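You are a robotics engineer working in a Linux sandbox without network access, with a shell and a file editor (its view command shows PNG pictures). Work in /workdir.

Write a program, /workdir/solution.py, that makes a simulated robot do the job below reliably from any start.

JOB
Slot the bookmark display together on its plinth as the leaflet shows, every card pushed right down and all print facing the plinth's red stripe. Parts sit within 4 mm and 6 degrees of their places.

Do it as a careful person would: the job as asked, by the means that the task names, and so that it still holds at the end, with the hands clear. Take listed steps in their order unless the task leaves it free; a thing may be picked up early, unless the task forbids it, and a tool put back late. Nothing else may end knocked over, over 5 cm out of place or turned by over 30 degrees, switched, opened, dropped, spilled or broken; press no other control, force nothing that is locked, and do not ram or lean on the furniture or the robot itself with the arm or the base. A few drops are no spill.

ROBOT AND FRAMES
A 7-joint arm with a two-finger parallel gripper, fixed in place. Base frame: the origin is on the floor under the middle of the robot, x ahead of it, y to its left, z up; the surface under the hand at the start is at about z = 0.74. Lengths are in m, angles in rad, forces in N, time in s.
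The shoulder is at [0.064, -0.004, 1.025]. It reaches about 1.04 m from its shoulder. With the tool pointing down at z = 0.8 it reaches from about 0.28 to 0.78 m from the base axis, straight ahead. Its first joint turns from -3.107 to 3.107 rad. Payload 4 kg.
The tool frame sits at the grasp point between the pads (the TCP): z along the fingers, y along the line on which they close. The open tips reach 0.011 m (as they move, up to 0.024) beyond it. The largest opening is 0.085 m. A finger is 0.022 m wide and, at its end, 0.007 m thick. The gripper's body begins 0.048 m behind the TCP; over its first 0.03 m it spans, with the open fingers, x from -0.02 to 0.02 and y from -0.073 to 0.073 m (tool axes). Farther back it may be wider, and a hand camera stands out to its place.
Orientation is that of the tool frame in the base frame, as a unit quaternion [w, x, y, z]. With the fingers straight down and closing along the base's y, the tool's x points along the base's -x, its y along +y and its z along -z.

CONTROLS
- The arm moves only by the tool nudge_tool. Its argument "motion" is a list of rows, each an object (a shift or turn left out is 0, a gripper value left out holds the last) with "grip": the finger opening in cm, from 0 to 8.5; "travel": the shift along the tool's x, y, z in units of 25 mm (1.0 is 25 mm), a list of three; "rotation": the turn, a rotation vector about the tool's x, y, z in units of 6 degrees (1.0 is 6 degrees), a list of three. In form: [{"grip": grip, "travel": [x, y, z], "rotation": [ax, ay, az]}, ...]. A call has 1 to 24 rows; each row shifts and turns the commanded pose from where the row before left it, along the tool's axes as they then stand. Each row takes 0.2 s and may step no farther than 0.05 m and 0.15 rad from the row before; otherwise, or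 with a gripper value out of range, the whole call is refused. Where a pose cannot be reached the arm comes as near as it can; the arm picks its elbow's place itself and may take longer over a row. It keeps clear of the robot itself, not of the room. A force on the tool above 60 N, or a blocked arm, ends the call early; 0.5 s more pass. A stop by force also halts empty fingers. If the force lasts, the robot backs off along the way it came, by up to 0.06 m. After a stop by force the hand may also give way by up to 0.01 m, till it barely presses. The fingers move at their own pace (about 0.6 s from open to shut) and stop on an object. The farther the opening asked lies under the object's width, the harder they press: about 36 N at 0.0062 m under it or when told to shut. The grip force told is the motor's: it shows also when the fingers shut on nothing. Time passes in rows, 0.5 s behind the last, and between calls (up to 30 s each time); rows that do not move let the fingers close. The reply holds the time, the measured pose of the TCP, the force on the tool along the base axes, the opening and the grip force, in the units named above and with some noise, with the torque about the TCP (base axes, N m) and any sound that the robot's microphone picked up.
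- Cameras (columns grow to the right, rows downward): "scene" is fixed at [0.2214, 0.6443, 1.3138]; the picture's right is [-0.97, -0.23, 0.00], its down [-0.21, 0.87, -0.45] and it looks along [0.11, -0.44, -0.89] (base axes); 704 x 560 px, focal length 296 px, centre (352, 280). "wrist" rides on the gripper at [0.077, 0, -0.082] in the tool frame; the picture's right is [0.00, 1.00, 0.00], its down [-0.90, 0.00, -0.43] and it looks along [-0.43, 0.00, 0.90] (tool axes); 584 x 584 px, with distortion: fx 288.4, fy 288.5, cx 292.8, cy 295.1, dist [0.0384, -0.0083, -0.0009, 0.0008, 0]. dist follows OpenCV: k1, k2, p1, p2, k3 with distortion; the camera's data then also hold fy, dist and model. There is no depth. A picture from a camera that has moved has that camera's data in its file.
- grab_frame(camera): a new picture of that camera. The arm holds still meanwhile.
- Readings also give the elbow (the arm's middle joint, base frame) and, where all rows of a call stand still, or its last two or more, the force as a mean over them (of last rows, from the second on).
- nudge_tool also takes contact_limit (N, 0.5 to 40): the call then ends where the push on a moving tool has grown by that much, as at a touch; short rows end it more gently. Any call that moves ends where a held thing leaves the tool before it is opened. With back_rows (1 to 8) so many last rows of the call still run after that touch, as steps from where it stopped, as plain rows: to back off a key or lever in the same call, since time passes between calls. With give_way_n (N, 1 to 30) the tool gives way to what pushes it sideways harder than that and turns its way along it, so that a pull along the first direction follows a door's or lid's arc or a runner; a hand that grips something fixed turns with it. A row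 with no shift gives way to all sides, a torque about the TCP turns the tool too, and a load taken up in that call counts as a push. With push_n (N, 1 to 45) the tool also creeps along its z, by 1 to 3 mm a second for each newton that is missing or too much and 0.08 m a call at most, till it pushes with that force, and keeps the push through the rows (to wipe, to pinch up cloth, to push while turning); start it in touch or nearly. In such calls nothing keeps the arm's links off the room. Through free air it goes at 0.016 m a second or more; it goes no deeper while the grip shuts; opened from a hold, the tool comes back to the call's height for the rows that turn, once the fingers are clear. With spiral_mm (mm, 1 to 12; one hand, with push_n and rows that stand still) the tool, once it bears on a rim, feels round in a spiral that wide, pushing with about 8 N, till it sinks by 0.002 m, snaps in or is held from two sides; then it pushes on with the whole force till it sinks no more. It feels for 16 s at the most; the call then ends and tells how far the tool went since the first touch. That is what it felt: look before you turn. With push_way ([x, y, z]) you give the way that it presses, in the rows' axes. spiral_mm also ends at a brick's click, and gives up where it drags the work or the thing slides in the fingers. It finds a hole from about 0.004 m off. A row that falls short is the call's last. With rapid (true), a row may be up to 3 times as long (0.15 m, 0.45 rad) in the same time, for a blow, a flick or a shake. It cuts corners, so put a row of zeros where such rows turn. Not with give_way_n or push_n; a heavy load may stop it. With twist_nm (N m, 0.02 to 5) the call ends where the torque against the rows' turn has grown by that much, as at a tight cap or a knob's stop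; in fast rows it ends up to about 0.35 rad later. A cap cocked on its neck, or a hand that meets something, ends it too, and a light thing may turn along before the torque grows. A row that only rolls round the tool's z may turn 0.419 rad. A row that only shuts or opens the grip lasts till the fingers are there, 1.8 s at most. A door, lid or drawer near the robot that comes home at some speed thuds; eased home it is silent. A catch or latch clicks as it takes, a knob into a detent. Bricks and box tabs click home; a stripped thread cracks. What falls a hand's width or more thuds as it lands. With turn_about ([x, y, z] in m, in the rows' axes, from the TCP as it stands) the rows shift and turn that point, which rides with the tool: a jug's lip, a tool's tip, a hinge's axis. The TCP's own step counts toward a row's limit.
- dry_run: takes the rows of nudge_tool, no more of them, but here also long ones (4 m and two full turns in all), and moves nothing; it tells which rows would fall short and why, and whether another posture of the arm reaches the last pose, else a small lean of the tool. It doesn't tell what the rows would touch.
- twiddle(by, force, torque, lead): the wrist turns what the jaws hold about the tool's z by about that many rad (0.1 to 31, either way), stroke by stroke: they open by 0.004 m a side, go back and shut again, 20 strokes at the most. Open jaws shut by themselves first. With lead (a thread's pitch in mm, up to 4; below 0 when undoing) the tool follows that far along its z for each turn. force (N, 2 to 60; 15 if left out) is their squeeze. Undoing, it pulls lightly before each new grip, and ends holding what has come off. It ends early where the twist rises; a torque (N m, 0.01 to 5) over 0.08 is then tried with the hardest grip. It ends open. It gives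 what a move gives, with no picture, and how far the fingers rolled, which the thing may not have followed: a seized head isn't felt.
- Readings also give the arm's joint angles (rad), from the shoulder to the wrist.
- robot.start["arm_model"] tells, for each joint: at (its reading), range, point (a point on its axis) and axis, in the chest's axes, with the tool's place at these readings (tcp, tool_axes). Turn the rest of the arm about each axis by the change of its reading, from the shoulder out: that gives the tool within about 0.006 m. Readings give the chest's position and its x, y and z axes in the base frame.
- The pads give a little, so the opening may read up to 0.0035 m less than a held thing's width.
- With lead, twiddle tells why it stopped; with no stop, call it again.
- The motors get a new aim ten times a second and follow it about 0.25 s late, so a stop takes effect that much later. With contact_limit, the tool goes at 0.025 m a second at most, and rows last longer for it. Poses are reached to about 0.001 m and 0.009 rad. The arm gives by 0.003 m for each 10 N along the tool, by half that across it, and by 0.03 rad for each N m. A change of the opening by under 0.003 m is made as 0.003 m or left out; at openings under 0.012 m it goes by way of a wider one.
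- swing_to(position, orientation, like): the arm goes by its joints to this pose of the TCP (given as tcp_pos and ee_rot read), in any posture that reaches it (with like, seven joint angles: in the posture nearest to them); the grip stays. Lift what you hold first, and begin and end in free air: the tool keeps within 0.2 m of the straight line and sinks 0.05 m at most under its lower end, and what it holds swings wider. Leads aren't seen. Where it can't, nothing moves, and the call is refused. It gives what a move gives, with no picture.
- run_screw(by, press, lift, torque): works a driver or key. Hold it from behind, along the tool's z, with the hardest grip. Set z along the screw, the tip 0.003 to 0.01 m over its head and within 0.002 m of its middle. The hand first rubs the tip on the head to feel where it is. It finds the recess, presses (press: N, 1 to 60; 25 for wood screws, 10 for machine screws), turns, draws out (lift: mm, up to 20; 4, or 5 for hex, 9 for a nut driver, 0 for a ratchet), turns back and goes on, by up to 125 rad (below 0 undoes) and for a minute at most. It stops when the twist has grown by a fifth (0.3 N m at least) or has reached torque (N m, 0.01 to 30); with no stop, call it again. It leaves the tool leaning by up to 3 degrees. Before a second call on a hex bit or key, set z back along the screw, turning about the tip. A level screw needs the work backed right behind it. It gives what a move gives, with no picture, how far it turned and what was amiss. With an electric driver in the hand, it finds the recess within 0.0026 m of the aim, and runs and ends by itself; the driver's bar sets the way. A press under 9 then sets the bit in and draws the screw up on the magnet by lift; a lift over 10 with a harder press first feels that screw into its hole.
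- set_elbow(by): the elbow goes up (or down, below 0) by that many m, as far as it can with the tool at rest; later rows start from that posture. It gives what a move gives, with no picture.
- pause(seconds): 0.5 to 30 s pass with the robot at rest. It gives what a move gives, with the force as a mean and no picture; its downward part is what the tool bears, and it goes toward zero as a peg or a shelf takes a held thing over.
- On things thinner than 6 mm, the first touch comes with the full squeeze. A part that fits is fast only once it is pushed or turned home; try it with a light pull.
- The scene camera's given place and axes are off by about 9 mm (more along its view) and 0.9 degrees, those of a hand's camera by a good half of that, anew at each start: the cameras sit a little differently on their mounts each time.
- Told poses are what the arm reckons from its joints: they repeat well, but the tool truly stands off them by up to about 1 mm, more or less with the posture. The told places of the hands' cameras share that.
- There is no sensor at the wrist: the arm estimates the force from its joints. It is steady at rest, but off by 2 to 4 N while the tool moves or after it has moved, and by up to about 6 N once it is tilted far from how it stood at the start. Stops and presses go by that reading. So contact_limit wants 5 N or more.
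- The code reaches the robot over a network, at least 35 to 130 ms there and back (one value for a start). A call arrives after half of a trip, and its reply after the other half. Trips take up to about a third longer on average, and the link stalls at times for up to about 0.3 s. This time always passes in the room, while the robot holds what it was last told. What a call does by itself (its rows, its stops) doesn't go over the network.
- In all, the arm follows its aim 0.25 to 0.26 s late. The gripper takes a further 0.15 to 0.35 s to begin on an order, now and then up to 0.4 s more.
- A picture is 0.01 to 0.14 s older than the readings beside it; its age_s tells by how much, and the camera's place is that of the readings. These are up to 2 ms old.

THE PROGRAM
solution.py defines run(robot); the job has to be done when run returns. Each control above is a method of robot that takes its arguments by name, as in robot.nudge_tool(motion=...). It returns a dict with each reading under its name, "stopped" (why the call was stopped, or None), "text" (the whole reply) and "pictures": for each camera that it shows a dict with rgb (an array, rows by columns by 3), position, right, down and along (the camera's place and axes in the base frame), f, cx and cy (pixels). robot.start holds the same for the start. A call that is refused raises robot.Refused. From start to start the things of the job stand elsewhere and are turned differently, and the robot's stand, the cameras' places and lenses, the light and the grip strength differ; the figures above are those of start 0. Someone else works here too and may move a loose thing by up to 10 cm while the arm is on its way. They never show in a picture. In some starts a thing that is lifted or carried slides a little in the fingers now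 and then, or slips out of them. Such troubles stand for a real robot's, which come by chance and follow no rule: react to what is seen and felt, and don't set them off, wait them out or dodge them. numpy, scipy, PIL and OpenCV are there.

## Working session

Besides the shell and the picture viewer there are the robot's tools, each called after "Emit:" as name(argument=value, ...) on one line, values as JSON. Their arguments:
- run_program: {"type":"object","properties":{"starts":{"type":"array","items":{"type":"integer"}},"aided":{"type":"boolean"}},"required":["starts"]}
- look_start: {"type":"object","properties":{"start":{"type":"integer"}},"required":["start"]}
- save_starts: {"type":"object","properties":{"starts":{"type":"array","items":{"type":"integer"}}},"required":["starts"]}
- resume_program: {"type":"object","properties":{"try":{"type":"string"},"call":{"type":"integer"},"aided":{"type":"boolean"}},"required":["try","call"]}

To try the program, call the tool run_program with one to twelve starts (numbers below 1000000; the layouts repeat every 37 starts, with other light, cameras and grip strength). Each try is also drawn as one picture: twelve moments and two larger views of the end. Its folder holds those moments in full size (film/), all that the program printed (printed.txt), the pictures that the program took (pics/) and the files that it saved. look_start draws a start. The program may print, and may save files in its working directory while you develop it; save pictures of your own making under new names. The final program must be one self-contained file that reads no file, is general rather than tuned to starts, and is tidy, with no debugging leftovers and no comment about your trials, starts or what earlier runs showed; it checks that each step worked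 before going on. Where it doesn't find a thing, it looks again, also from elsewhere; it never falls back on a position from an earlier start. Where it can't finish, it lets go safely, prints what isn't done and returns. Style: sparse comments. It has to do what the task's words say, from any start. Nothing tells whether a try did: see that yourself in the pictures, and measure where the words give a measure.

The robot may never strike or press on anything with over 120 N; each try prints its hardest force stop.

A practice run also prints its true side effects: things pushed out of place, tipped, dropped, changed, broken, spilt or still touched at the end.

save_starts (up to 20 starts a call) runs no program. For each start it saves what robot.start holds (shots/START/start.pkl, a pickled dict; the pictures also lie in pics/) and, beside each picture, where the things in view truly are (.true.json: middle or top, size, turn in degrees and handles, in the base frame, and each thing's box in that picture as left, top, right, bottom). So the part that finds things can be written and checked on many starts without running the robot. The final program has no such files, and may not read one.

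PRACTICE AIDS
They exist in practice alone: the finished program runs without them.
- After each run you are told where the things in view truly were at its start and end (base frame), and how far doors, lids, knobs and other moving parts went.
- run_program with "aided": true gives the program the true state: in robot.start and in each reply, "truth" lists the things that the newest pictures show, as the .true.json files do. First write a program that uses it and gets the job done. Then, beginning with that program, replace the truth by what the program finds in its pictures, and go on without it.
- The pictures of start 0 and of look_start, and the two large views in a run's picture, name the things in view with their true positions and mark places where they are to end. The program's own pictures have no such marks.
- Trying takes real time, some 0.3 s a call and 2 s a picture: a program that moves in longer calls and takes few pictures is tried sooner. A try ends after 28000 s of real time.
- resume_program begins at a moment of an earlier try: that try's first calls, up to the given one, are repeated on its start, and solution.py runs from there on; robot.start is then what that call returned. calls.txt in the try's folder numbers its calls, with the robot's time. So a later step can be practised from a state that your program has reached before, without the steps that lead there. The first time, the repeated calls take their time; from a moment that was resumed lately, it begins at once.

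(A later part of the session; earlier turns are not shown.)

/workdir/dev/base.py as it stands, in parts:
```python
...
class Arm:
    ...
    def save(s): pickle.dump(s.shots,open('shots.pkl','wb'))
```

```bash
cd /workdir && cat src/e_job.py
```

```text
PLINTH = [("plinth", np.eye(4)), ("block", pose((0, 0, -0.006), (np.pi / 2, 0, 0)))]
LEAFLET = [("leaflet", pose((0, 0, 0.003), (-28 * DEG, 0, 0)))]
HIGH = 1.04
LOOSE_CAMERA = (0.05, 0.05, 0.01, 0.02, 0.02, 0.5)
IN_GROOVE = (0.05, 0.05, 0.5 * MM, 0.005, 1e-4, 0.5)


class Unfinished(Exception):
    pass


class Dropped(Exception):
    pass


class Base:
    """Something that stands on the table, and the cards that stand in it, each with its pose in the base's frame."""

    def __init__(self, fixed, z):
        self.fixed, self.z = fixed, z
        self.cards, self.pose = {}, None

    @property
    def parts(self):
        return self.fixed + [(card.kind, local) for card, local in self.cards.items()]

    def stand_at(self, T):
        self.pose = level(T, self.z)
        for card, local in self.cards.items():
            card.pose = self.pose @ local


class Holder(Base):
    def __init__(self, *cards):
        self.grooves = [across * MM for _, across in cards]
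        super().__init__([("groove", flat_pose(0, across, 0, np.pi / 2)) for across in self.grooves], GROOVE_FLOOR)
        for (card, _), across in zip(cards, self.grooves):
            card.move_to(self, pose((0, across, -card.corners[:, 2].min())))

    def free_grooves(self):
        return [across for across in self.grooves if all(abs(local[1, 3] - across) > 0.01 for local in self.cards.values())]


class Card:
    """`base` is what it stands in, if anything, and `grip` the point by which it is held for slotting in."""

    def __init__(self, name, plinth, x, y, z, yaw, entry, grip):
        self.name, self.kind = name, name.split()[0]
        self.seat = Seat(plinth, flat_pose(x * MM, y * MM, z * MM, yaw * DEG), entry * MM)
        self.grip = np.insert(grip, 1, 0) * MM
        self.corners = SLABS[self.kind].corners
        self.parts = [(self.kind, np.eye(4))]
        self.printed = self.kind in PRINTED
        self.base = self.pose = None
        self.tried = []

    @property
    def middle(self):
        return apply(self.pose, SLABS[self.kind].middle)

    def is_at(self, T):
        return np.abs(apply(T - self.pose, self.corners)).max() < 4 * MM

    def move_to(self, base, local=None):
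        if self.base:
            del self.base.cards[self]
        self.base = base
        if base:
            base.cards[self] = local
            self.pose = None if base.pose is None else base.pose @ local


class Pinch:
    """A card between the fingers, whose place there is only reckoned."""

    match = 0.0

    def __init__(self, card):
        self.card = card

    def update(self, view):
        pass


def level(T, z):
    return flat_pose(T[0, 3], T[1, 3], z, yaw_of(T))


def top_of(solids):
    return max(apply(T, SLABS[kind].corners)[:, 2].max() for kind, T in solids if kind in SLABS)


def best_of(fits):
    return max(fits, key=lambda fit: fit.share * min(fit.count / 100, 1))


class Job:
    def __init__(self, robot):
        self.robot, self.arm = robot, Arm(robot)
        self.plinth = plinth = Base(PLINTH, PLINTH_TOP)
        self.leaflet, self.edge = Base(LEAFLET, TABLE_Z), None
        self.cards = first, second, yellow, orange, red, divider, header = (
            Card("side card 1", plinth, SIDE_X, 0, 0, 90, 11, (8, 71)),
            Card("side card 2", plinth, -SIDE_X, 0, 0, 90, 11, (8, 71)),
            Card("yellow tier", plinth, 0, ROW_Y[0], 0, 0, 60, (0, 56)),
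            Card("orange tier", plinth, 0, ROW_Y[1], 0, 0, 80, (0, 78)),
            Card("red tier", plinth, 0, ROW_Y[2], 0, 0, 101, (0, 108)),
            Card("divider", plinth, 0, 0, 0, 90, 116, (9, 114)),
            Card("header", plinth, 0, ROW_Y[3], 56, 0, 56, (0, 115)))
        self.holders = (Holder((first, -55), (second, 55), (divider, 0)),
                        Holder((yellow, -72), (orange, -24), (red, 24), (header, 72)))

    def around(self, card=None, but=None):
        """The plinth, the holders and the cards in them, less a card or a base."""
        bases = [base for base in (self.plinth, *self.holders) if base.pose is not None and base is not but]
        return [part for base in bases for part in put(base.pose, base.fixed)] + [
            (other.kind, other.pose) for base in bases for other in base.cards if other is not card]

    def room(self, card):
        return self.around(card) + (put(self.leaflet.pose, LEAFLET) if self.leaflet.pose is not None else [])

    def overview(self, azimuth):
        self.arm.go(self.arm.from_polar(min(azimuth, 100 * DEG), 0.28, 1.05, 0, 0, 35 * DEG, 0), HIGH)
        return self.arm.look()

    def crossview(self, side):
        """A view from over the plinth, to its left or right."""
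        azimuth, radius = self.arm.polar(self.plinth.pose)[:2]
        self.arm.go(self.arm.from_polar(azimuth, radius - 0.05, 1.05, side * 85 * DEG, 0, 30 * DEG, 0), HIGH)
        return self.arm.look()

    def wide_views(self):
        azimuth = self.arm.azimuth(self.plinth.pose[:3, 3])
        return [self.crossview(-1), self.overview(azimuth - 25 * DEG), self.overview(azimuth + 25 * DEG), self.crossview(1)]

    def spot_plinth(self, view):
        eye, along = view.camera[:3, 3], view.camera[:3, 2]
        centre = eye + along * (TABLE_Z - eye[2]) / along[2]
        fit = best_of(Fit([view], self.plinth.parts, guess, (0.012, 0.012, 0, 0, 0, 0.08), LOOSE_CAMERA)
                      for guess in search([view], self.plinth.parts, PLINTH_TOP, centre, 0.5))
        return fit.pose if fit.good(0.8) else None

    def scene(self):
        return View(self.robot.grab_frame(camera="scene")["pictures"]["scene"])

    def survey(self):
        """Finds the plinth, sets the hand camera right by it, and finds the holders."""
        arm = self.arm
        for turn in np.array([0, 0, -35, 35, -70, 70]) * DEG:
            seen = self.spot_plinth(self.scene())
            azimuth = arm.azimuth(seen[:3, 3]) if seen is not None else arm.azimuth(self.robot.start["tcp_pos"]) + turn
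            views = [self.overview(azimuth)]
            seen = self.spot_plinth(views[0])
            if seen is None:
                continue
            azimuth = arm.azimuth(seen[:3, 3])
            for heading, back, height in ((100, 0.04, 0.18), (0, 0.03, 0.2), (-100, 0.04, 0.18)):
                over = pointing_down((*seen[:2, 3], PLINTH_TOP + height), azimuth + heading * DEG)
                arm.go(over @ pose((-back, 0, 0)), 0.97)
                views.append(arm.look())
            for span in (0.02, 0.006):
                fits = [Fit([view], PLINTH, seen, (span, span, span, 0, 0, 0), LOOSE_CAMERA) for view in views]
                mount, seen, misfit = calibrate(views, [fit.pose for fit in fits])
                for view in views:
                    view.mount = mount
            if misfit < 0.8 and all(fit.good() for fit in fits):
                arm.mount = mount
                self.plinth.stand_at(seen)
                wide = self.wide_views()
                self.edge = table_edge([wide[0], wide[-1]], azimuth)
                return self.take_stock(views[:1] + wide)
        raise Unfinished("the plinth was not found")

    def follow(self, base, views, in_front=(), share=0.5):
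        """Measures anew where a base stands. False if it is not about there."""
        others = [*in_front, *self.around(but=base)]
        fit = fit_standing(views, base.parts, base.pose, 0.008, others)
        if not fit.good(0.5):
            share = max(share, 0.65)
            fit = best_of(fit_standing(views, base.parts, base.pose @ pose((x, y, 0)), 0.012, others)
                          for x, y in product((-0.033, -0.011, 0.011, 0.033), repeat=2))
        if fit.good(share):
            base.stand_at(fit.pose)
        return fit.good(share)

    def take_stock(self, views):
        """Finds everything that stands on the table, near its last place or else anywhere."""
        for base in (self.plinth, *self.holders, self.leaflet):
            if base.pose is not None and self.follow(base, views, share=0.6):
                continue
            if any(kind in HUES for kind, _ in base.parts):
                fit = best_of(fit_standing(views, base.parts, guess, 0.012, self.around(but=base))
                              for guess in search(views, base.parts, base.z, self.plinth.pose[:3, 3], 0.45))
                if fit.good(0.55):
                    base.stand_at(fit.pose)

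    def grasp_for(self, card):
        """The tool's pose on the card: the camera over its tall end, or else the way round that rolls the wrist less."""
        return min((pointing_down(card.grip, heading) for heading in ((0, np.pi) if card.printed else (0,))),
                   key=lambda G: max(abs(self.arm.polar(T @ G)[3]) for T in (card.pose, card.seat.pose)))

    def close_look(self, card):
        """A view of the card's face, from its printed or its more open side."""
        G = self.grasp_for(card)
        middle = card.corners.mean(0)
        top = apply(card.pose, card.corners)[:, 2].max()
        points, solids = apply(card.pose, EDGES[card.kind].points[::4]), self.around(card)

        def stand(side):
            T = card.pose @ pointing_down((middle[0], side * 0.09, 0), yaw_of(G)) @ pose((-0.025, 0, 0))
            return pointing_down((*T[:2, 3], max(top + 0.06, 0.94)), yaw_of(T))

        def hidden(T):
            eye = apply(T, (0.077, 0, -0.082))
            return np.any([SLABS[kind].blocks(apply(inv(S), points), apply(inv(S), eye))
                           for kind, S in solids if kind in SLABS], 0).mean() - 0.3 * self.arm.slack(T)

        self.arm.go(min(map(stand, (-1,) if card.printed else (-1, 1)), key=hidden), max(top_of(solids), top) + 0.085)
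        return self.arm.look()

    def locate(self, card):
        """Measures where the card stands in its groove. False if it is not there."""
        for again in (False, True):
            if again or card.pose is None:
                self.take_stock(self.wide_views())
            if card.pose is None:
                continue
            view, others = self.close_look(card), self.around(card)
            fit = best_of(Fit([view], card.parts, card.pose @ pose((along, 0, 0)), (0.012, 0.012, 0, 0.03, 0, 0.1), IN_GROOVE, others)
                          for along in (0, -0.015, 0.015))
            if fit.good(0.5):
                card.pose = level(fit.pose, card.pose[2, 3])
                return True
        if card.pose is None:
            raise Unfinished(f"the holder of the {card.name} was not found")
        return False

    def grab(self, card):
        """Shuts the fingers on the card where it stands."""
        arm = self.arm
        leans = sorted(np.ndindex(17, 31), key=lambda lean: np.hypot(4 * (lean[0] - 8), lean[1] - 15))
        for across, along in leans:
            grasp = card.pose @ self.grasp_for(card) @ pose(turn=((across - 8) * DEG, (along - 15) * DEG, 0))
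            if arm.slack(shifted(grasp, (0, 0, 0.03))) > 5 * MM:
                break
        above = arm.within_reach(shifted(grasp, 0.065 * card.pose[:3, 2]))
        arm.move(arm.raised(above, 0.94), above)
        if not fit_standing([arm.look()], card.parts, card.pose, 0, self.around(card)).good(0.25):
            return None
        if arm.move(grasp, contact_limit=8):
            arm.grip(0)
            if 0.002 < arm.reading["opening"] < 0.007:
                return Hold(arm.look(), card.kind, inv(arm.tool) @ card.pose)
            arm.grip(OPEN)
        arm.move(above)
        return None

    def still_held(self):
        if self.arm.reading["opening"] < 0.002:
            raise Dropped

    def watch(self, hold):
        self.still_held()
        view = self.arm.look()
        hold.update(view)
        if hold.match < 0.8:
            self.arm.grip(0)
            self.still_held()
        return view

    def release(self):
        self.arm.grip(OPEN)
        self.arm.move(self.arm.tool @ BACK_OFF)

    def lift(self, hold):
        """Lifts the card from its groove. If it has slid far, sets it back for a new grip."""
        start = self.arm.aim
        self.arm.move(shifted(start, (0, 0, 0.03)), step=0.015)
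        self.watch(hold)
        if hold.slide[2] < 0.014:
            return True
        self.arm.move(start, contact_limit=6)
        self.release()
        return False

    def over(self, seat, hold, height, aside=0.0):
        """The tool's pose that has the card at that height over the seat."""
        T = seat.above(height) @ pose((0, aside, 0)) @ inv(hold.card)
        return self.arm.within_reach(T, hold.card[:3, 3])

    def sight(self, card, hold, base):
        """Measures the card in the hand and the base under it. False if the base is not there."""
        view = self.watch(hold)
        return self.follow(base, [view], [(card.kind, view.tool @ hold.card)])

    def carry(self, card, hold):
        """Takes the card over its seat on the plinth. False if the plinth can't be found."""
        seat = card.seat
        clear = top_of(self.around(card)) + 0.025 - card.corners[:, 2].min()
        for _ in range(4):
            high = self.over(seat, hold, max(clear - seat.pose[2, 3], seat.entry + 0.03), 0.02)
            if not self.arm.travel(high, high[2, 3]):
                self.still_held()
                self.arm.swing(self.arm.raised(self.arm.aim, high[2, 3]))
                continue
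            if self.sight(card, hold, self.plinth):
                return True
            seen = self.spot_plinth(self.scene())
            if seen is not None:
                self.plinth.stand_at(seen)
        return False

    def lined_up(self, hold, seat, aside):
        """The tool's pose that has the card over the seat, at the height that it has now."""
        T = self.over(seat, hold, seat.entry, aside)
        return shifted(T, (0, 0, self.arm.tool[2, 3] - T[2, 3]))

    def press(self, hold, seat, aside):
        """Pushes the card down; where it catches, feels round for the slots."""
        arm = self.arm
        for feel in (False, True, False):
            if feel:
                arm.move(shifted(self.lined_up(hold, seat, aside), (0, 0, 2 * MM)), contact_limit=seat.force)
                arm.feel_down(seat.force, 2.5)
            else:
                arm.move(self.over(seat, hold, -0.009, aside), contact_limit=seat.force, step=0.006)
            self.watch(hold)
            if seat.gap(arm.tool @ hold.card) < seat.play:
                return True
        return False

    def wiggle(self, hold, seat, aside):
        """Lowers the card; where it lands on a rail, sways it ever wider till it finds the groove."""
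        arm, groove = self.arm, seat.base.pose @ pose((0, seat.local[1, 3], 0))
        for sway in np.array([0, 4, 6.5, 8, 8.5]) * MM:
            if sway:
                landed = self.lined_up(hold, seat, aside)
                stops = (groove @ flat_pose(0, sway * np.sin(4 * phase), 0, 2 * DEG * np.sin(3 * phase)) @ inv(groove) @ landed
                         for phase in np.arange(1, 25) * np.pi / 12)
                arm.move(*stops, push_n=3, push_way=(-landed[2, :3]).tolist())
                arm.aim = arm.tool
            arm.move(self.over(seat, hold, -0.02, aside), contact_limit=seat.force, step=0.005)
            self.still_held()
            gap = seat.gap(arm.tool @ hold.card)
            if gap < seat.play:
                return True
            seat.entry, seat.play = max(seat.entry, gap - 0.005), max(seat.play, gap - 0.013)
        return False

    def insert(self, card, hold, seat):
        """Slots the card in and lets go of it. False if it won't go in."""
        for again, aside in enumerate(np.array([0, 0, 0.8, -0.8, 1.6, -1.6]) * MM):
            self.arm.move(self.over(seat, hold, seat.entry + 0.01), contact_limit=12)
            if not self.sight(card, hold, seat.base) and seat is card.seat:
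                self.carry(card, hold)
                continue
            if again:
                self.arm.aim = self.arm.tool
            self.arm.move(self.over(seat, hold, seat.entry + 0.005, aside), contact_limit=12)
            if (self.press if seat is card.seat else self.wiggle)(hold, seat, aside):
                self.release()
                card.move_to(seat.base, seat.local)
                return True
        return False

    def seated(self, card):
        """Whether the card is seen right down in its seat, with its print toward the stripe."""
        view = self.close_look(card)
        self.follow(self.plinth, [view])
        others = self.around(card)
        fit = Fit([view], card.parts, card.seat.pose, (0, 0, 0.012, 0, 0.06, 0),
                  (1 * MM, 0.5 * MM, 0.02, 0.01, 0.1, 0.01), others)
        if not fit.good(0.5) or card.seat.gap(fit.pose) > 2.5 * MM:
            return False
        face = apply(fit.pose, SLABS[card.kind].face(4 * MM))
        face = face[view.sees(face, others)]
        return not card.printed or sample(likeness(view, card.kind), view.project(face)).mean() > 0.08

    def fetch(self, card):
        """Takes the card from its groove to its seat on the plinth, or else back to a groove."""
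        if not self.locate(card):
            return card.move_to(None)
        hold = self.grab(card)
        if hold is None or not self.lift(hold):
            return
        card.move_to(None)
        if not (self.carry(card, hold) and self.insert(card, hold, card.seat)):
            self.stand(card, hold)

    def planner(self, card):
        holders = [holder for holder in self.holders if holder.pose is not None]
        return Planner(self.arm, card, self.room(card), holders, self.edge)

    def stand(self, card, hold):
        """Stands the held card in a groove, or failing that sets it down where it is."""
        arm, height = self.arm, top_of(self.around(card)) + 0.19
        seats = islice(self.planner(card).good_seats(hold.card), 3)
        seat = next((seat for seat, _ in seats if arm.go(self.over(seat, hold, 0.06), height)), None)
        if seat and self.insert(card, hold, seat):
            if seat.local[2, 2] < 0.99:
                card.move_to(None)
            return
        self.still_held()
        card.pose = self.set_down() @ hold.card

    def set_down(self):
        """Lowers what is held till it touches and lets go. Gives the tool's pose at the touch."""
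        arm = self.arm
        arm.move(shifted(arm.aim, (0, 0, TABLE_Z - arm.aim[2, 3])), contact_limit=6)
        touch = arm.tool
        self.release()
        return touch

    def look_round(self, point):
        """Slanting views of a point from three sides."""
        arm, views = self.arm, []
        point = np.r_[point[:2] * min(1, 0.7 / np.linalg.norm(point[:2])), point[2]]
        for heading in (100, 0, -100):
            T = pointing_down(point, arm.azimuth(point) + heading * DEG, -20 * DEG) @ pose((-0.015, 0, 0))
            arm.go(T @ pose((0, 0, (HIGH - T[2, 3]) / T[2, 2])), HIGH)
            views.append(arm.look())
        return views

    def seek(self, card):
        """Finds a loose card, and notes it if it stands in a groove or in its seat."""
        centre = card.middle
        views = self.look_round(centre)
        wide = self.wide_views()
        self.take_stock(views + wide)
        room, planner = self.room(card), self.planner(card)
        standing = [holder.pose @ groove @ pose((along, 0, 0)) @ rest for holder, groove in planner.grooves
                    for rest, _ in planner.rests for along in np.arange(-12, 13) * 6 * MM]
        for scatter, share in ((0.1, 0.72), (0.02, 0.65), (0.2, 0.65), (0.02, 0.55)):
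            guesses = [card.pose, card.seat.pose, *standing]
            fit = max((Fit(views + wide, card.parts, T, (4 * MM,) * 3 + (0.03,) * 3, (0.01,) * 3 + (0.1,) * 3, room)
                       for T in hunt(views + wide, card.kind, room, centre, scatter, guesses)),
                      key=lambda fit: (fit.share - 0.45) * fit.count)
            card.pose = fit.pose
            if fit.good(share, 700) and np.linalg.norm((card.middle - centre)[:2]) < 0.08:
                break
            centre = card.middle
            views = self.look_round(centre)
        else:
            raise Unfinished(f"the {card.name} fell and was not found")
        if card.is_at(card.seat.pose):
            card.move_to(self.plinth, card.seat.local)
        for holder, groove in planner.grooves:
            local = shifted(groove, ((inv(holder.pose) @ card.pose)[0, 3], 0, -card.corners[:, 2].min()))
            if card.is_at(holder.pose @ local) and planner.can_fetch(holder.pose @ local):
                card.move_to(holder, local)

    def drag(self, card, stops):
        """Moves the fingertips on while they press on the card. False if it isn't seen to follow."""
        before = self.arm.tool
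        self.arm.move(*stops, step=0.004, push_n=10)
        expected = shifted(card.pose, apply(self.arm.tool - before, (0, 0, fingertip(0))))
        fit = Fit([self.arm.look()], card.parts, expected, (0.004, 0.012, 0.004, 0.15, 0.04, 0.1),
                  (0.004,) * 3 + (0.05,) * 3, self.room(card))
        card.pose = fit.pose
        return fit.good(0.5, 20)

    def slide(self, card):
        """Slides a card that lies flat part way over the table's edge."""
        arm, way = self.arm, self.planner(card).best_slide()
        if way is None:
            raise Unfinished(f"the {card.name} lies where the fingers can't get round it")
        arm.grip(0)
        if arm.go(shifted(way[0], (0, 0, 0.02)), top_of(self.around(card)) + 0.1):
            arm.move(way[0], contact_limit=6, step=0.004)
            for first in range(1, len(way), 3):
                if not self.drag(card, way[first:first + 3]):
                    break
            arm.aim = arm.tool
            arm.move(shifted(arm.aim, (0, 0, 0.03)))
        arm.grip(OPEN)

    def rescue(self, card):
        """Picks up a loose card and stands it in a groove."""
        arm = self.arm
        grasp = self.planner(card).best_grasp()
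        if grasp is None:
            return self.slide(card)
        planned = card.pose
        card.tried.append(planned @ grasp.approach)
        arm.grip(grasp.opening)
        if not arm.go(planned @ grasp.approach @ BACK_OFF, top_of(self.around(card)) + 0.15):
            return
        fit = Fit([arm.look()], card.parts, planned, (0,) * 6, (0.5 * MM,) * 3 + (0.005,) * 3, self.room(card))
        if fit.good(0.5):
            card.pose = fit.pose
        T = card.pose @ grasp.approach
        arm.move(T @ pose((0, 0, -0.03)), contact_limit=8) and arm.move(T, contact_limit=8, step=0.003)
        if np.linalg.norm(arm.tool[:3, 3] - T[:3, 3]) > 4 * MM:
            arm.move(T @ BACK_OFF)
            return
        arm.grip(0)
        tipping, out = (card.pose @ inv(planned) @ stop for stop in grasp.lift)
        arm.move(*tipping)
        arm.grip(0)
        self.still_held()
        if arm.reading["opening"] > 0.007 or not arm.move(out, contact_limit=12):
            self.still_held()
            arm.move(*tipping[::-1], T)
            arm.grip(grasp.opening)
            arm.move(T @ BACK_OFF)
            return
        self.stand(card, Pinch(grasp.held))

    def place(self, card):
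        for _ in range(12):
            try:
                if card.base is None:
                    self.seek(card)
                if card.base is None:
                    self.rescue(card)
                if card.base in self.holders:
                    self.fetch(card)
                if card.base is self.plinth:
                    if self.seated(card):
                        return
                    card.move_to(None)
            except Dropped:
                if card.base is None:
                    card.pose = shifted(card.pose, (self.arm.emptied_at - card.middle) * (1, 1, 0))
                card.move_to(None)
                self.release()
        raise Unfinished(f"the {card.name} could not be slotted in")

    def stand_clear(self):
        if 0.002 < self.arm.reading["opening"] < 0.007:
            self.set_down()
        self.arm.move(self.arm.raised(self.arm.aim, HIGH), contact_limit=12)


def run(robot):
    job = Job(robot)
    to_do = list(job.cards)
    try:
        job.arm.grip(OPEN)
        job.survey()
        while to_do:
            job.place(to_do[0])
            del to_do[0]
    except (Unfinished, robot.Refused) as why:
        print(f"Not done: {why}. Still to slot in: {', '.join(card.name for card in to_do)}.")
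        job.stand_clear()
```

```bash
cd /workdir && cat mont.py | head -30; python3 -c "
from PIL import Image, ImageDraw
import glob
ns=['023','026','028','031','035','037','041','043','046','049','053','059']
W=Image.new('RGB',(584*4,584*3))
for i,n in enumerate(ns):
    im=Image.open(f'runs/094_start67/pics/{n}_wrist.png').convert('RGB'); ImageDraw.Draw(im).text((5,5),n,fill=(255,0,0))
    W.paste(im,((i%4)*584,(i//4)*584))
W.save('/tmp/m67.png')
"; cat dev/t60.py; head -40 runs/094_start67/calls.txt; cat runs/094_start67/pics/037_wrist.json
```

```text
import sys,pickle,cv2,numpy as np
def mont(ims,cols):
    h=max(i.shape[0] for i in ims);w=max(i.shape[1] for i in ims)
    rows=-(-len(ims)//cols);o=np.zeros((rows*h,cols*w,3),np.uint8)
    for k,i in enumerate(ims): o[k//cols*h:k//cols*h+i.shape[0],k%cols*w:k%cols*w+i.shape[1]]=i
    return o
if __name__=='__main__':
    S=pickle.load(open(sys.argv[1]+'/shots.pkl','rb'))
    idx=eval(sys.argv[2]); cols=int(sys.argv[3]); sc=float(sys.argv[4]); rot=len(sys.argv)>5
    ims=[]
    for i in idx:
        im=S[i]['rgb']; im=(im if im.ndim==3 else cv2.imdecode(im,1))[:,:,::-1].copy()
        if rot: im=im[::-1,::-1].copy()
        im=cv2.resize(im,None,fx=sc,fy=sc,interpolation=cv2.INTER_CUBIC if sc>1 else cv2.INTER_AREA)
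        cv2.putText(im,f"{i} {S[i].get('tag','')}",(5,20),0,0.6,(0,255,255),2); ims.append(im)
    cv2.imwrite('v/m.png',mont(ims,cols))
exec(open("/workdir/dev/t51.py").read().rsplit("if __name__",1)[0])
import json
def picview(run,n,ref):
    d=json.load(open(f'/workdir/runs/{run}/pics/{n:03d}_wrist.json')); d['rgb']=cv2.imread(f'/workdir/runs/{run}/pics/{n:03d}_wrist.png')[:,:,::-1]
    v=View(d,inv(ref['told'])@ref['tool'],OPEN); v.mount=ref['mount']; return v
def lost53():
    r='055_start53'; S=shots(r); i=[i for i,s in enumerate(S) if s['tag'].startswith('watch<sight<carry')][0]
    job,card,S=state(r,i); job.edge=S[i]['edge']
    f='/tmp/lost_53.pkl'
    if not os.path.exists(f):
        vs=[picview('054_start53',n,S[i]) for n in (55,57,60,62,65,67,70)]
        job.take_stock(vs); room=job.room(card)
        fit=max((Fit(vs,card.parts,T,(4*MM,)*3+(0.03,)*3,(0.01,)*3+(0.1,)*3,room) for T in hunt(vs,card.kind,room,np.array([.5,.35,.75]),0.08,[card.pose])),key=lambda f:(f.share-.45)*f.count)
        print(fit.share,fit.count)
        pickle.dump((fit.pose,[b.pose for b in (job.plinth,*job.holders,job.leaflet)]),open(f,'wb'))
    card.pose,B=pickle.load(open(f,'rb'))
    for b,T in zip((job.plinth,*job.holders,job.leaflet),B): b.stand_at(T)
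    return job,card
if __name__=='__main__':
    job,card=lost53(); print(card.middle*1000,card.pose[:3,1])
    P=job.planner(card); s=Slide(P)
    for heading in job.arm.azimuth(s.spot) + np.array([0, -45, 45, -90, 90, -135, 135,180]) * DEG:
        descent = [s.tool((0, 0), heading, above) for above in np.arange(0.2, 0.005, -0.01)]
        print(np.degrees(heading).round(), P.margins(np.array(descent), 0).min()*1000)
    for j in range(3,-8,-1): print(' '.join(f"{'d' if s.state((i,j))[0] else 'p'}{s.state((i,j))[1]*1000:5.1f}" for i in range(-14,3)))
    show([draw(job,card,None,'53')],1)
1 1.4 s nudge_tool
2 1.4 s grab_frame
3 7.7 s swing_to
4 7.7 s grab_frame
5 14.6 s swing_to
6 15.5 s nudge_tool
7 15.6 s grab_frame
8 16.5 s nudge_tool
9 22.4 s swing_to
10 23.2 s nudge_tool
11 23.2 s grab_frame
12 24.0 s nudge_tool
13 29.9 s swing_to
14 30.8 s nudge_tool
15 30.9 s grab_frame
16 33.8 s nudge_tool
17 36.0 s swing_to
18 36.0 s grab_frame
19 42.0 s swing_to
20 42.0 s grab_frame
21 44.9 s swing_to
22 45.0 s grab_frame
23 50.8 s swing_to
24 50.8 s grab_frame
25 88.2 s swing_to
26 89.1 s nudge_tool
27 89.1 s grab_frame
28 91.2 s nudge_tool
29 91.2 s grab_frame
30 94.4 s nudge_tool
31 95.6 s nudge_tool
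32 95.6 s grab_frame
33 96.8 s nudge_tool
34 96.9 s grab_frame
35 103.0 s nudge_tool
36 103.0 s grab_frame
37 110.7 s nudge_tool
38 110.8 s grab_frame
39 112.7 s nudge_tool
40 113.5 s nudge_tool
{"position": [0.3271, 0.5733, 0.9725], "right": [0.5332, -0.846, -0.0003], "down": [-0.7623, -0.4806, 0.4336], "along": [-0.3669, -0.2309, -0.9011], "f": 288.4, "cx": 292.8, "cy": 295.1, "fy": 288.5, "dist": [0.0384, -0.0083, -0.0009, 0.0008, 0], "model": "radial", "age_s": 0.022}
```

View /tmp/m67.png

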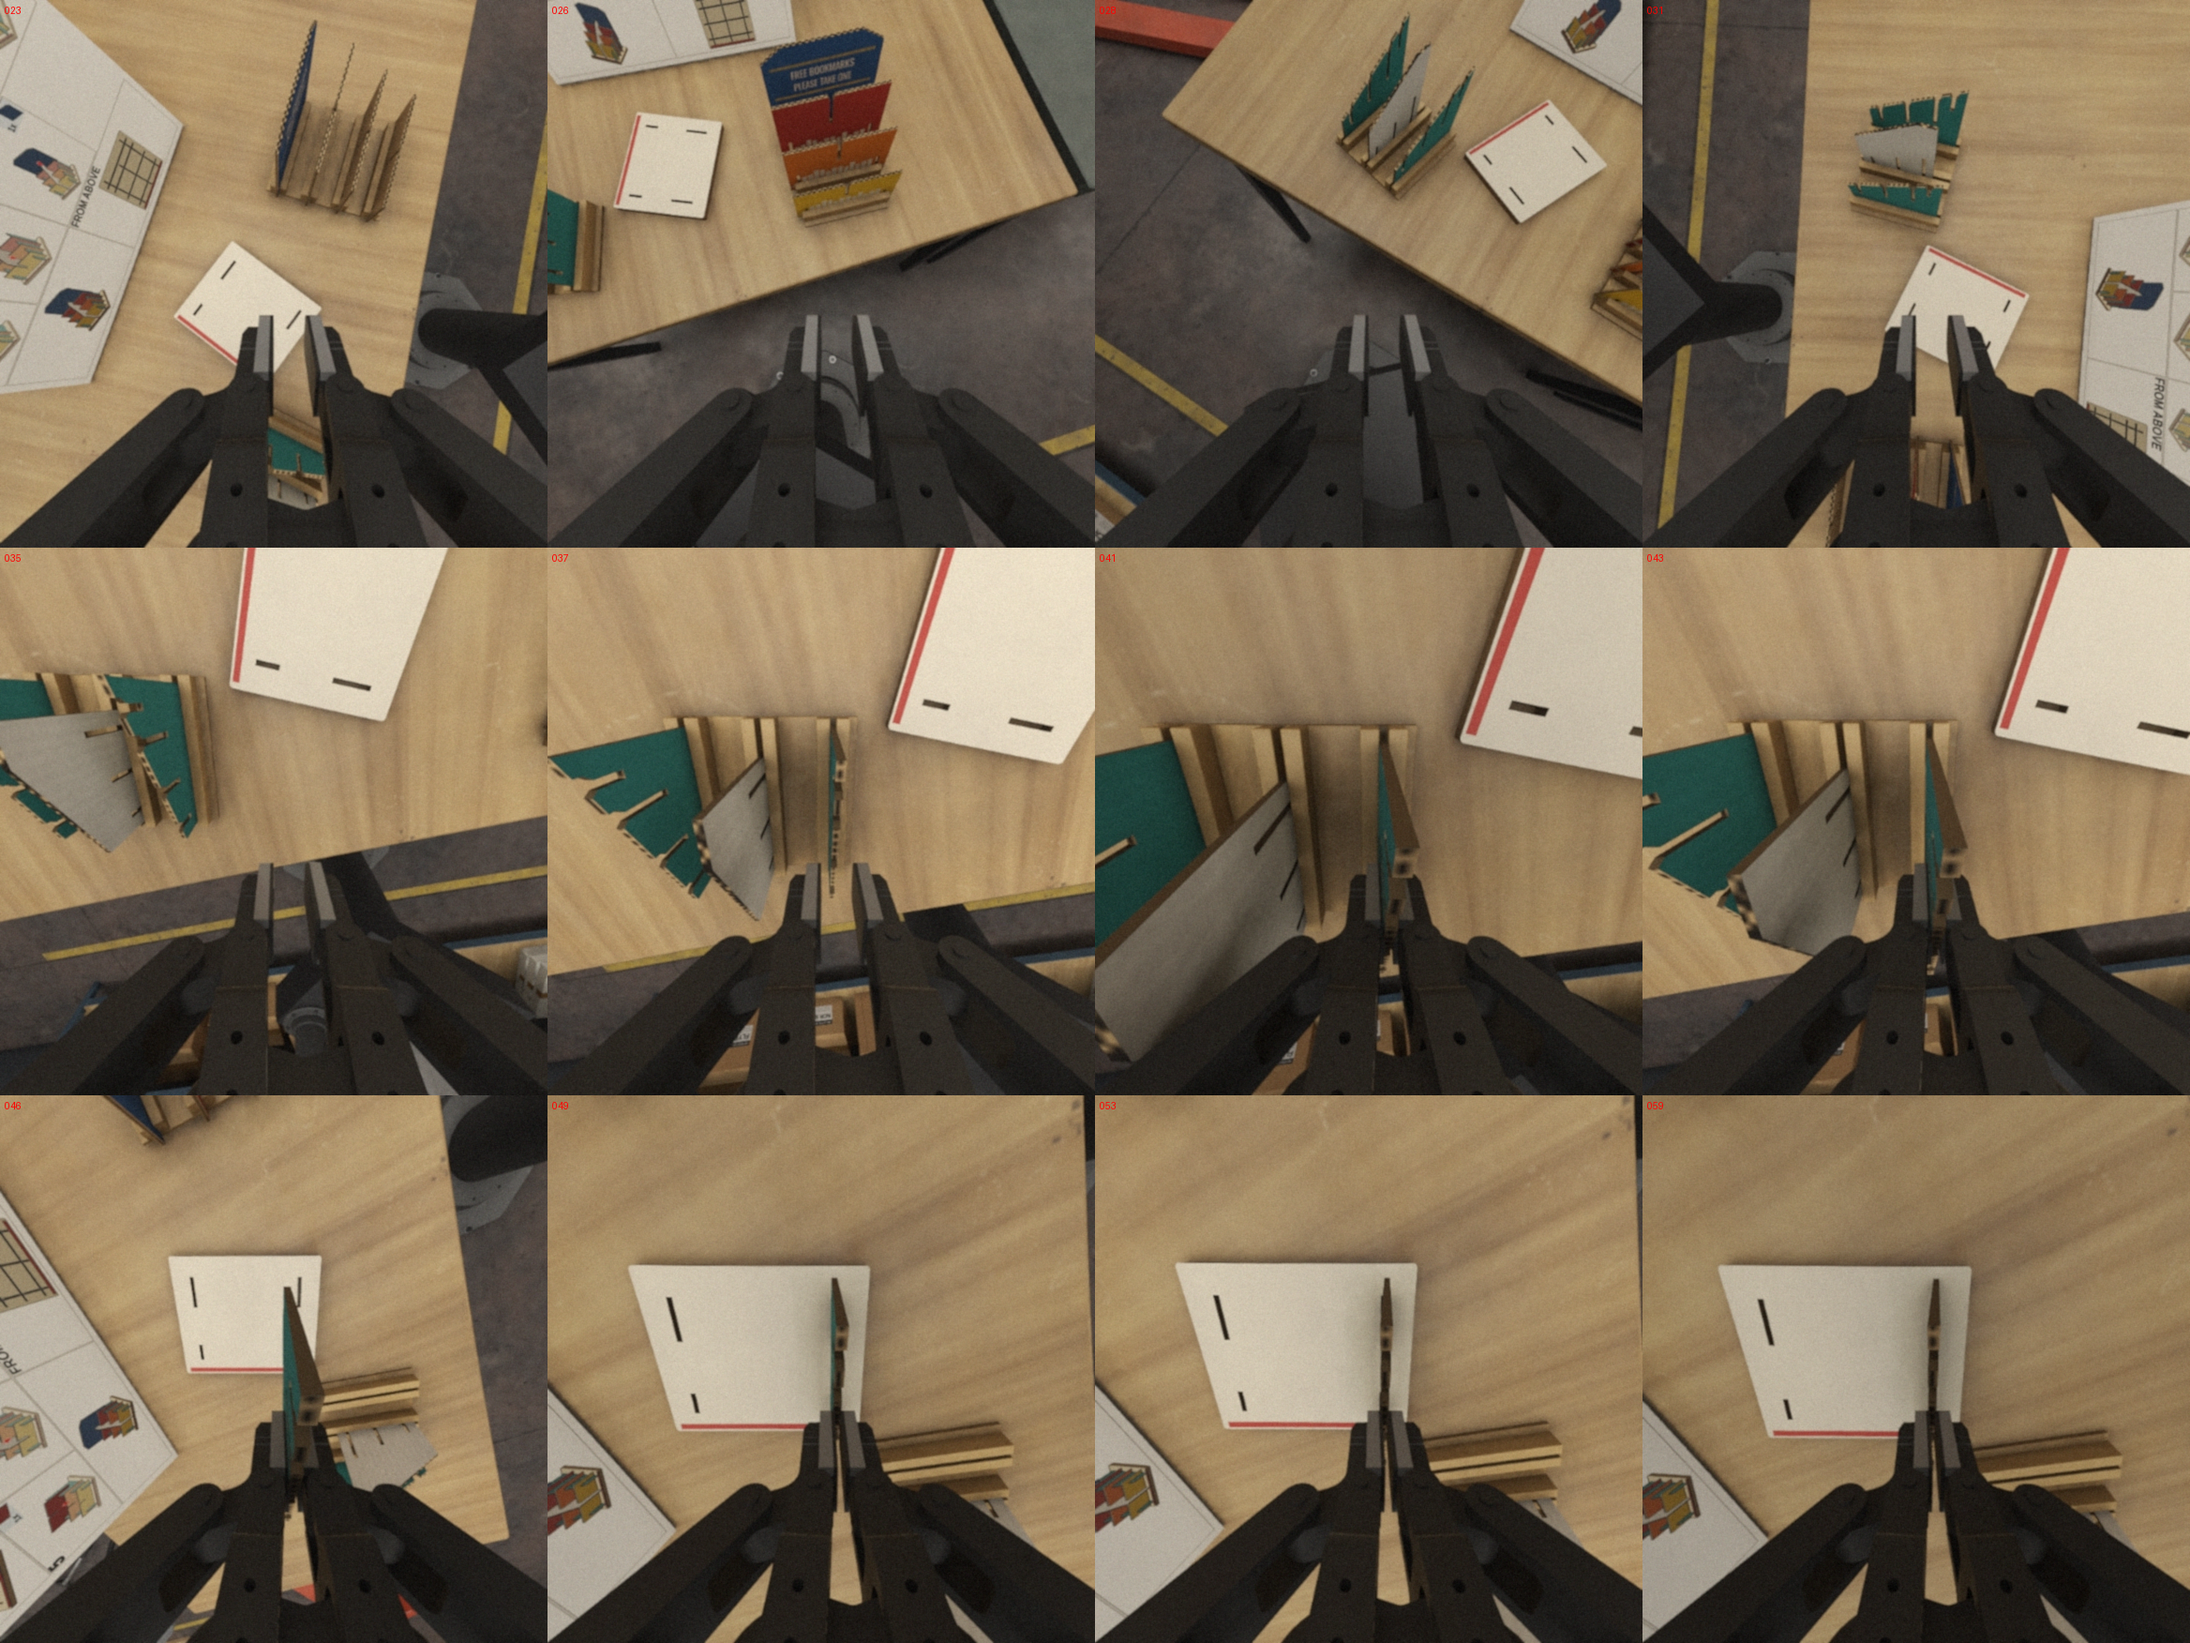

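```bash
cd /workdir && python3 -c "
from PIL import Image, ImageDraw
import glob,json
ns=['046','049','053','059','062','066','070','076','079','082','087','092','095','098','106','108']
W=Image.new('RGB',(500*4,500*4))
for i,n in enumerate(ns):
    im=Image.open(f'runs/094_start67/pics/{n}_wrist.png').convert('RGB')
    if i<14: im=im.crop((170,150,430,410))
    im=im.resize((500,500),Image.BICUBIC)
    p=json.load(open(f'runs/094_start67/pics/{n}_wrist.json'))['position']; print(n,p)
    ImageDraw.Draw(im).text((5,5),n+str(p),fill=(255,0,0))
    W.paste(im,((i%4)*500,(i//4)*500))
W.save('/tmp/m67.png')
"; grep -n "class Hold" -A60 src/d_find.py; grep -n "class Seat" -A30 src/*.py
```

```text
046 [0.426, 0.3912, 1.0771]
049 [0.4105, 0.3859, 0.9545]
053 [0.4079, 0.3863, 0.9542]
059 [0.4101, 0.3884, 0.9438]
062 [0.4099, 0.3883, 0.9438]
066 [0.4065, 0.3875, 0.9606]
070 [0.4089, 0.3865, 0.9543]
076 [0.4092, 0.3901, 0.958]
079 [0.4116, 0.391, 0.9575]
082 [0.4127, 0.3919, 0.9571]
087 [0.4128, 0.3923, 0.9563]
092 [0.4091, 0.3929, 0.9549]
095 [0.4098, 0.3936, 0.9538]
098 [0.4106, 0.3934, 0.9528]
106 [0.2359, 0.5304, 1.0883]
108 [0.4719, 0.5819, 1.1147]
88:class Hold:
89-    """A card between the fingers, seen edge-on. The flutes and corners of its cut edge, and the tip of
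90-    its silhouette, show how it has slid since the first view.
91-
92-    A slide is a shift along the tool's x, y and z and a turn about its y."""
93-
94-    ANGLES = np.arange(-32, 18, 0.1) * DEG
95-    LIKELY = np.array([0.6 * MM, MM, 0.02, 1 * DEG])
96-
97-    def __init__(self, view, kind, card):
98-        card = pose(turn=np.cross(card[:3, 1] * np.sign(card[1, 1]), (0, 1, 0))) @ card
99-        self.first = self.card = card = shifted(card, (0, -card[1, 3], 0))
100-        self.slide, self.match = np.zeros(4), 1.0
101-        self.corners = apply(card, SLABS[kind].corners)
102-        self.eye = apply(inv(view.tool), view.camera[:3, 3]) * (1, 0, 1)
103-        rim = apply(card, SLABS[kind].rim(0.05 * MM)[0])
104-        bins = np.round(self.bearing(rim) / (0.25 * DEG))
105-        order = np.lexsort((np.linalg.norm(rim - self.eye, axis=1), bins))
106-        band = rim[order[np.unique(bins[order], return_index=True)[1]]][:-5]
107-        band = band[(band[:, 0] > 0.016) & (self.bearing(band) > -52 * DEG)]
108-        self.band = band + np.array([(0, y, 0) for y in (-MM, 0, MM)])[:, None]
109-        self.pattern = self.patterns(view, self.grey(view), self.slide[None])[0]
110-
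111-    def bearing(self, points):
112-        rays = points - self.eye
113-        return np.arctan2(rays[..., 0], rays[..., 2])
114-
115-    @staticmethod
116-    def moved(points, slides):
117-        x, y, z = points.reshape(-1, 3).T.astype(np.float32)
118-        along, across, down, turn = slides.T[:, :, None].astype(np.float32)
119-        return np.stack([along + x * np.cos(turn) + z * np.sin(turn), across + y,
120-                         down + z * np.cos(turn) - x * np.sin(turn)], -1)
121-
122-    @staticmethod
123-    def grey(view):
124-        return np.log(cv2.GaussianBlur(view.rgb.mean(2), (0, 0), 0.8) + 15)
125-
126-    def patterns(self, view, grey, slides):
127-        level = sample(grey, view.pixels(apply(inv(view.camera) @ view.tool, self.moved(self.band, slides))))
128-        level = level.reshape(-1, self.band.shape[1])
129-        return unit((level - cv2.GaussianBlur(level, (0, 1), 10)).reshape(len(slides), -1))
130-
131-    def tips(self, view, slides):
132-        """How clearly the picture shows the card's silhouette ending where each slide has it end."""
133-        fan = self.eye + 0.15 * np.column_stack([np.sin(self.ANGLES), 0 * self.ANGLES, np.cos(self.ANGLES)])
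134-        lines = fan + np.array([(0, y, 0) for y in (-0.008, 0, 0.008)])[:, None]
135-        left, middle, right = np.log(sample(view.rgb, view.project(apply(view.tool, lines))) + 15)
136-        odd = np.minimum(np.minimum(*(np.linalg.norm(middle - beside, axis=1) for beside in (left, right))), 0.8)
137-        ending = np.convolve(odd, np.repeat((-1, 0, 1), (15, 1, 15)) / 15, "same")
138-        return np.interp(self.bearing(self.moved(self.corners, slides)).max(1), self.ANGLES[15:-15], ending[15:-15])
139-
140-    def update(self, view):
141-        grey = self.grey(view)
142-
143-        def merits(slides):
144-            return self.patterns(view, grey, slides) @ self.pattern - 0.012 * np.log1p((slides / self.LIKELY) ** 2).sum(1)
145-
146-        def grid(spans, counts):
147-            return np.stack(np.meshgrid(*map(np.linspace, -spans, spans, counts)), -1).reshape(-1, 4)
148-
src/d_plan.py:7:class Seat:
src/d_plan.py-8-    """A card's place in a base. It starts to slot in at `entry` over that, and counts as in within `play`.
src/d_plan.py-9-
src/d_plan.py-10-    With a cant, it goes in corner first."""
src/d_plan.py-11-
src/d_plan.py-12-    def __init__(self, base, local, entry, play=3.5 * MM, force=15, cant=0.0):
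src/d_plan.py-13-        self.base, self.local, self.entry, self.play, self.force, self.cant = base, local, entry, play, force, cant
src/d_plan.py-14-
src/d_plan.py-15-    @property
src/d_plan.py-16-    def pose(self):
src/d_plan.py-17-        return self.base.pose @ self.local
src/d_plan.py-18-
src/d_plan.py-19-    def above(self, height):
src/d_plan.py-20-        return self.base.pose @ pose((0, 0, height), (0, self.cant * np.clip(height / self.entry, 0, 1), 0)) @ self.local
src/d_plan.py-21-
src/d_plan.py-22-    def gap(self, T):
src/d_plan.py-23-        """How high the higher end of a card at this pose is over the seat."""
src/d_plan.py-24-        ends = [(x, 0, 0) for x in (-SIDE_X * MM, SIDE_X * MM)]
src/d_plan.py-25-        return (apply(T, ends) - apply(self.pose, ends))[:, 2].max()
src/d_plan.py-26-
src/d_plan.py-27-
src/d_plan.py-28-def rests_of(slab):
src/d_plan.py-29-    """The poses in which a card stands firmly on one of its edges along the x axis, and how far each is from upright."""
src/d_plan.py-30-    for a, b in zip(slab.hull, np.roll(slab.hull, -1, 0)):
src/d_plan.py-31-        angle = np.arctan2(b[2] - a[2], b[0] - a[0])
src/d_plan.py-32-        T = pose(turn=(0, angle, 0)) @ pose(-(a + b) / 2)
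src/d_plan.py-33-        if abs(apply(T, slab.weight)[0]) < np.linalg.norm(b - a) / 2 - 8 * MM:
src/d_plan.py-34-            yield T, abs(angle)
src/d_plan.py-35-
src/d_plan.py-36-
src/d_plan.py-37-def line(a, b, step):
```

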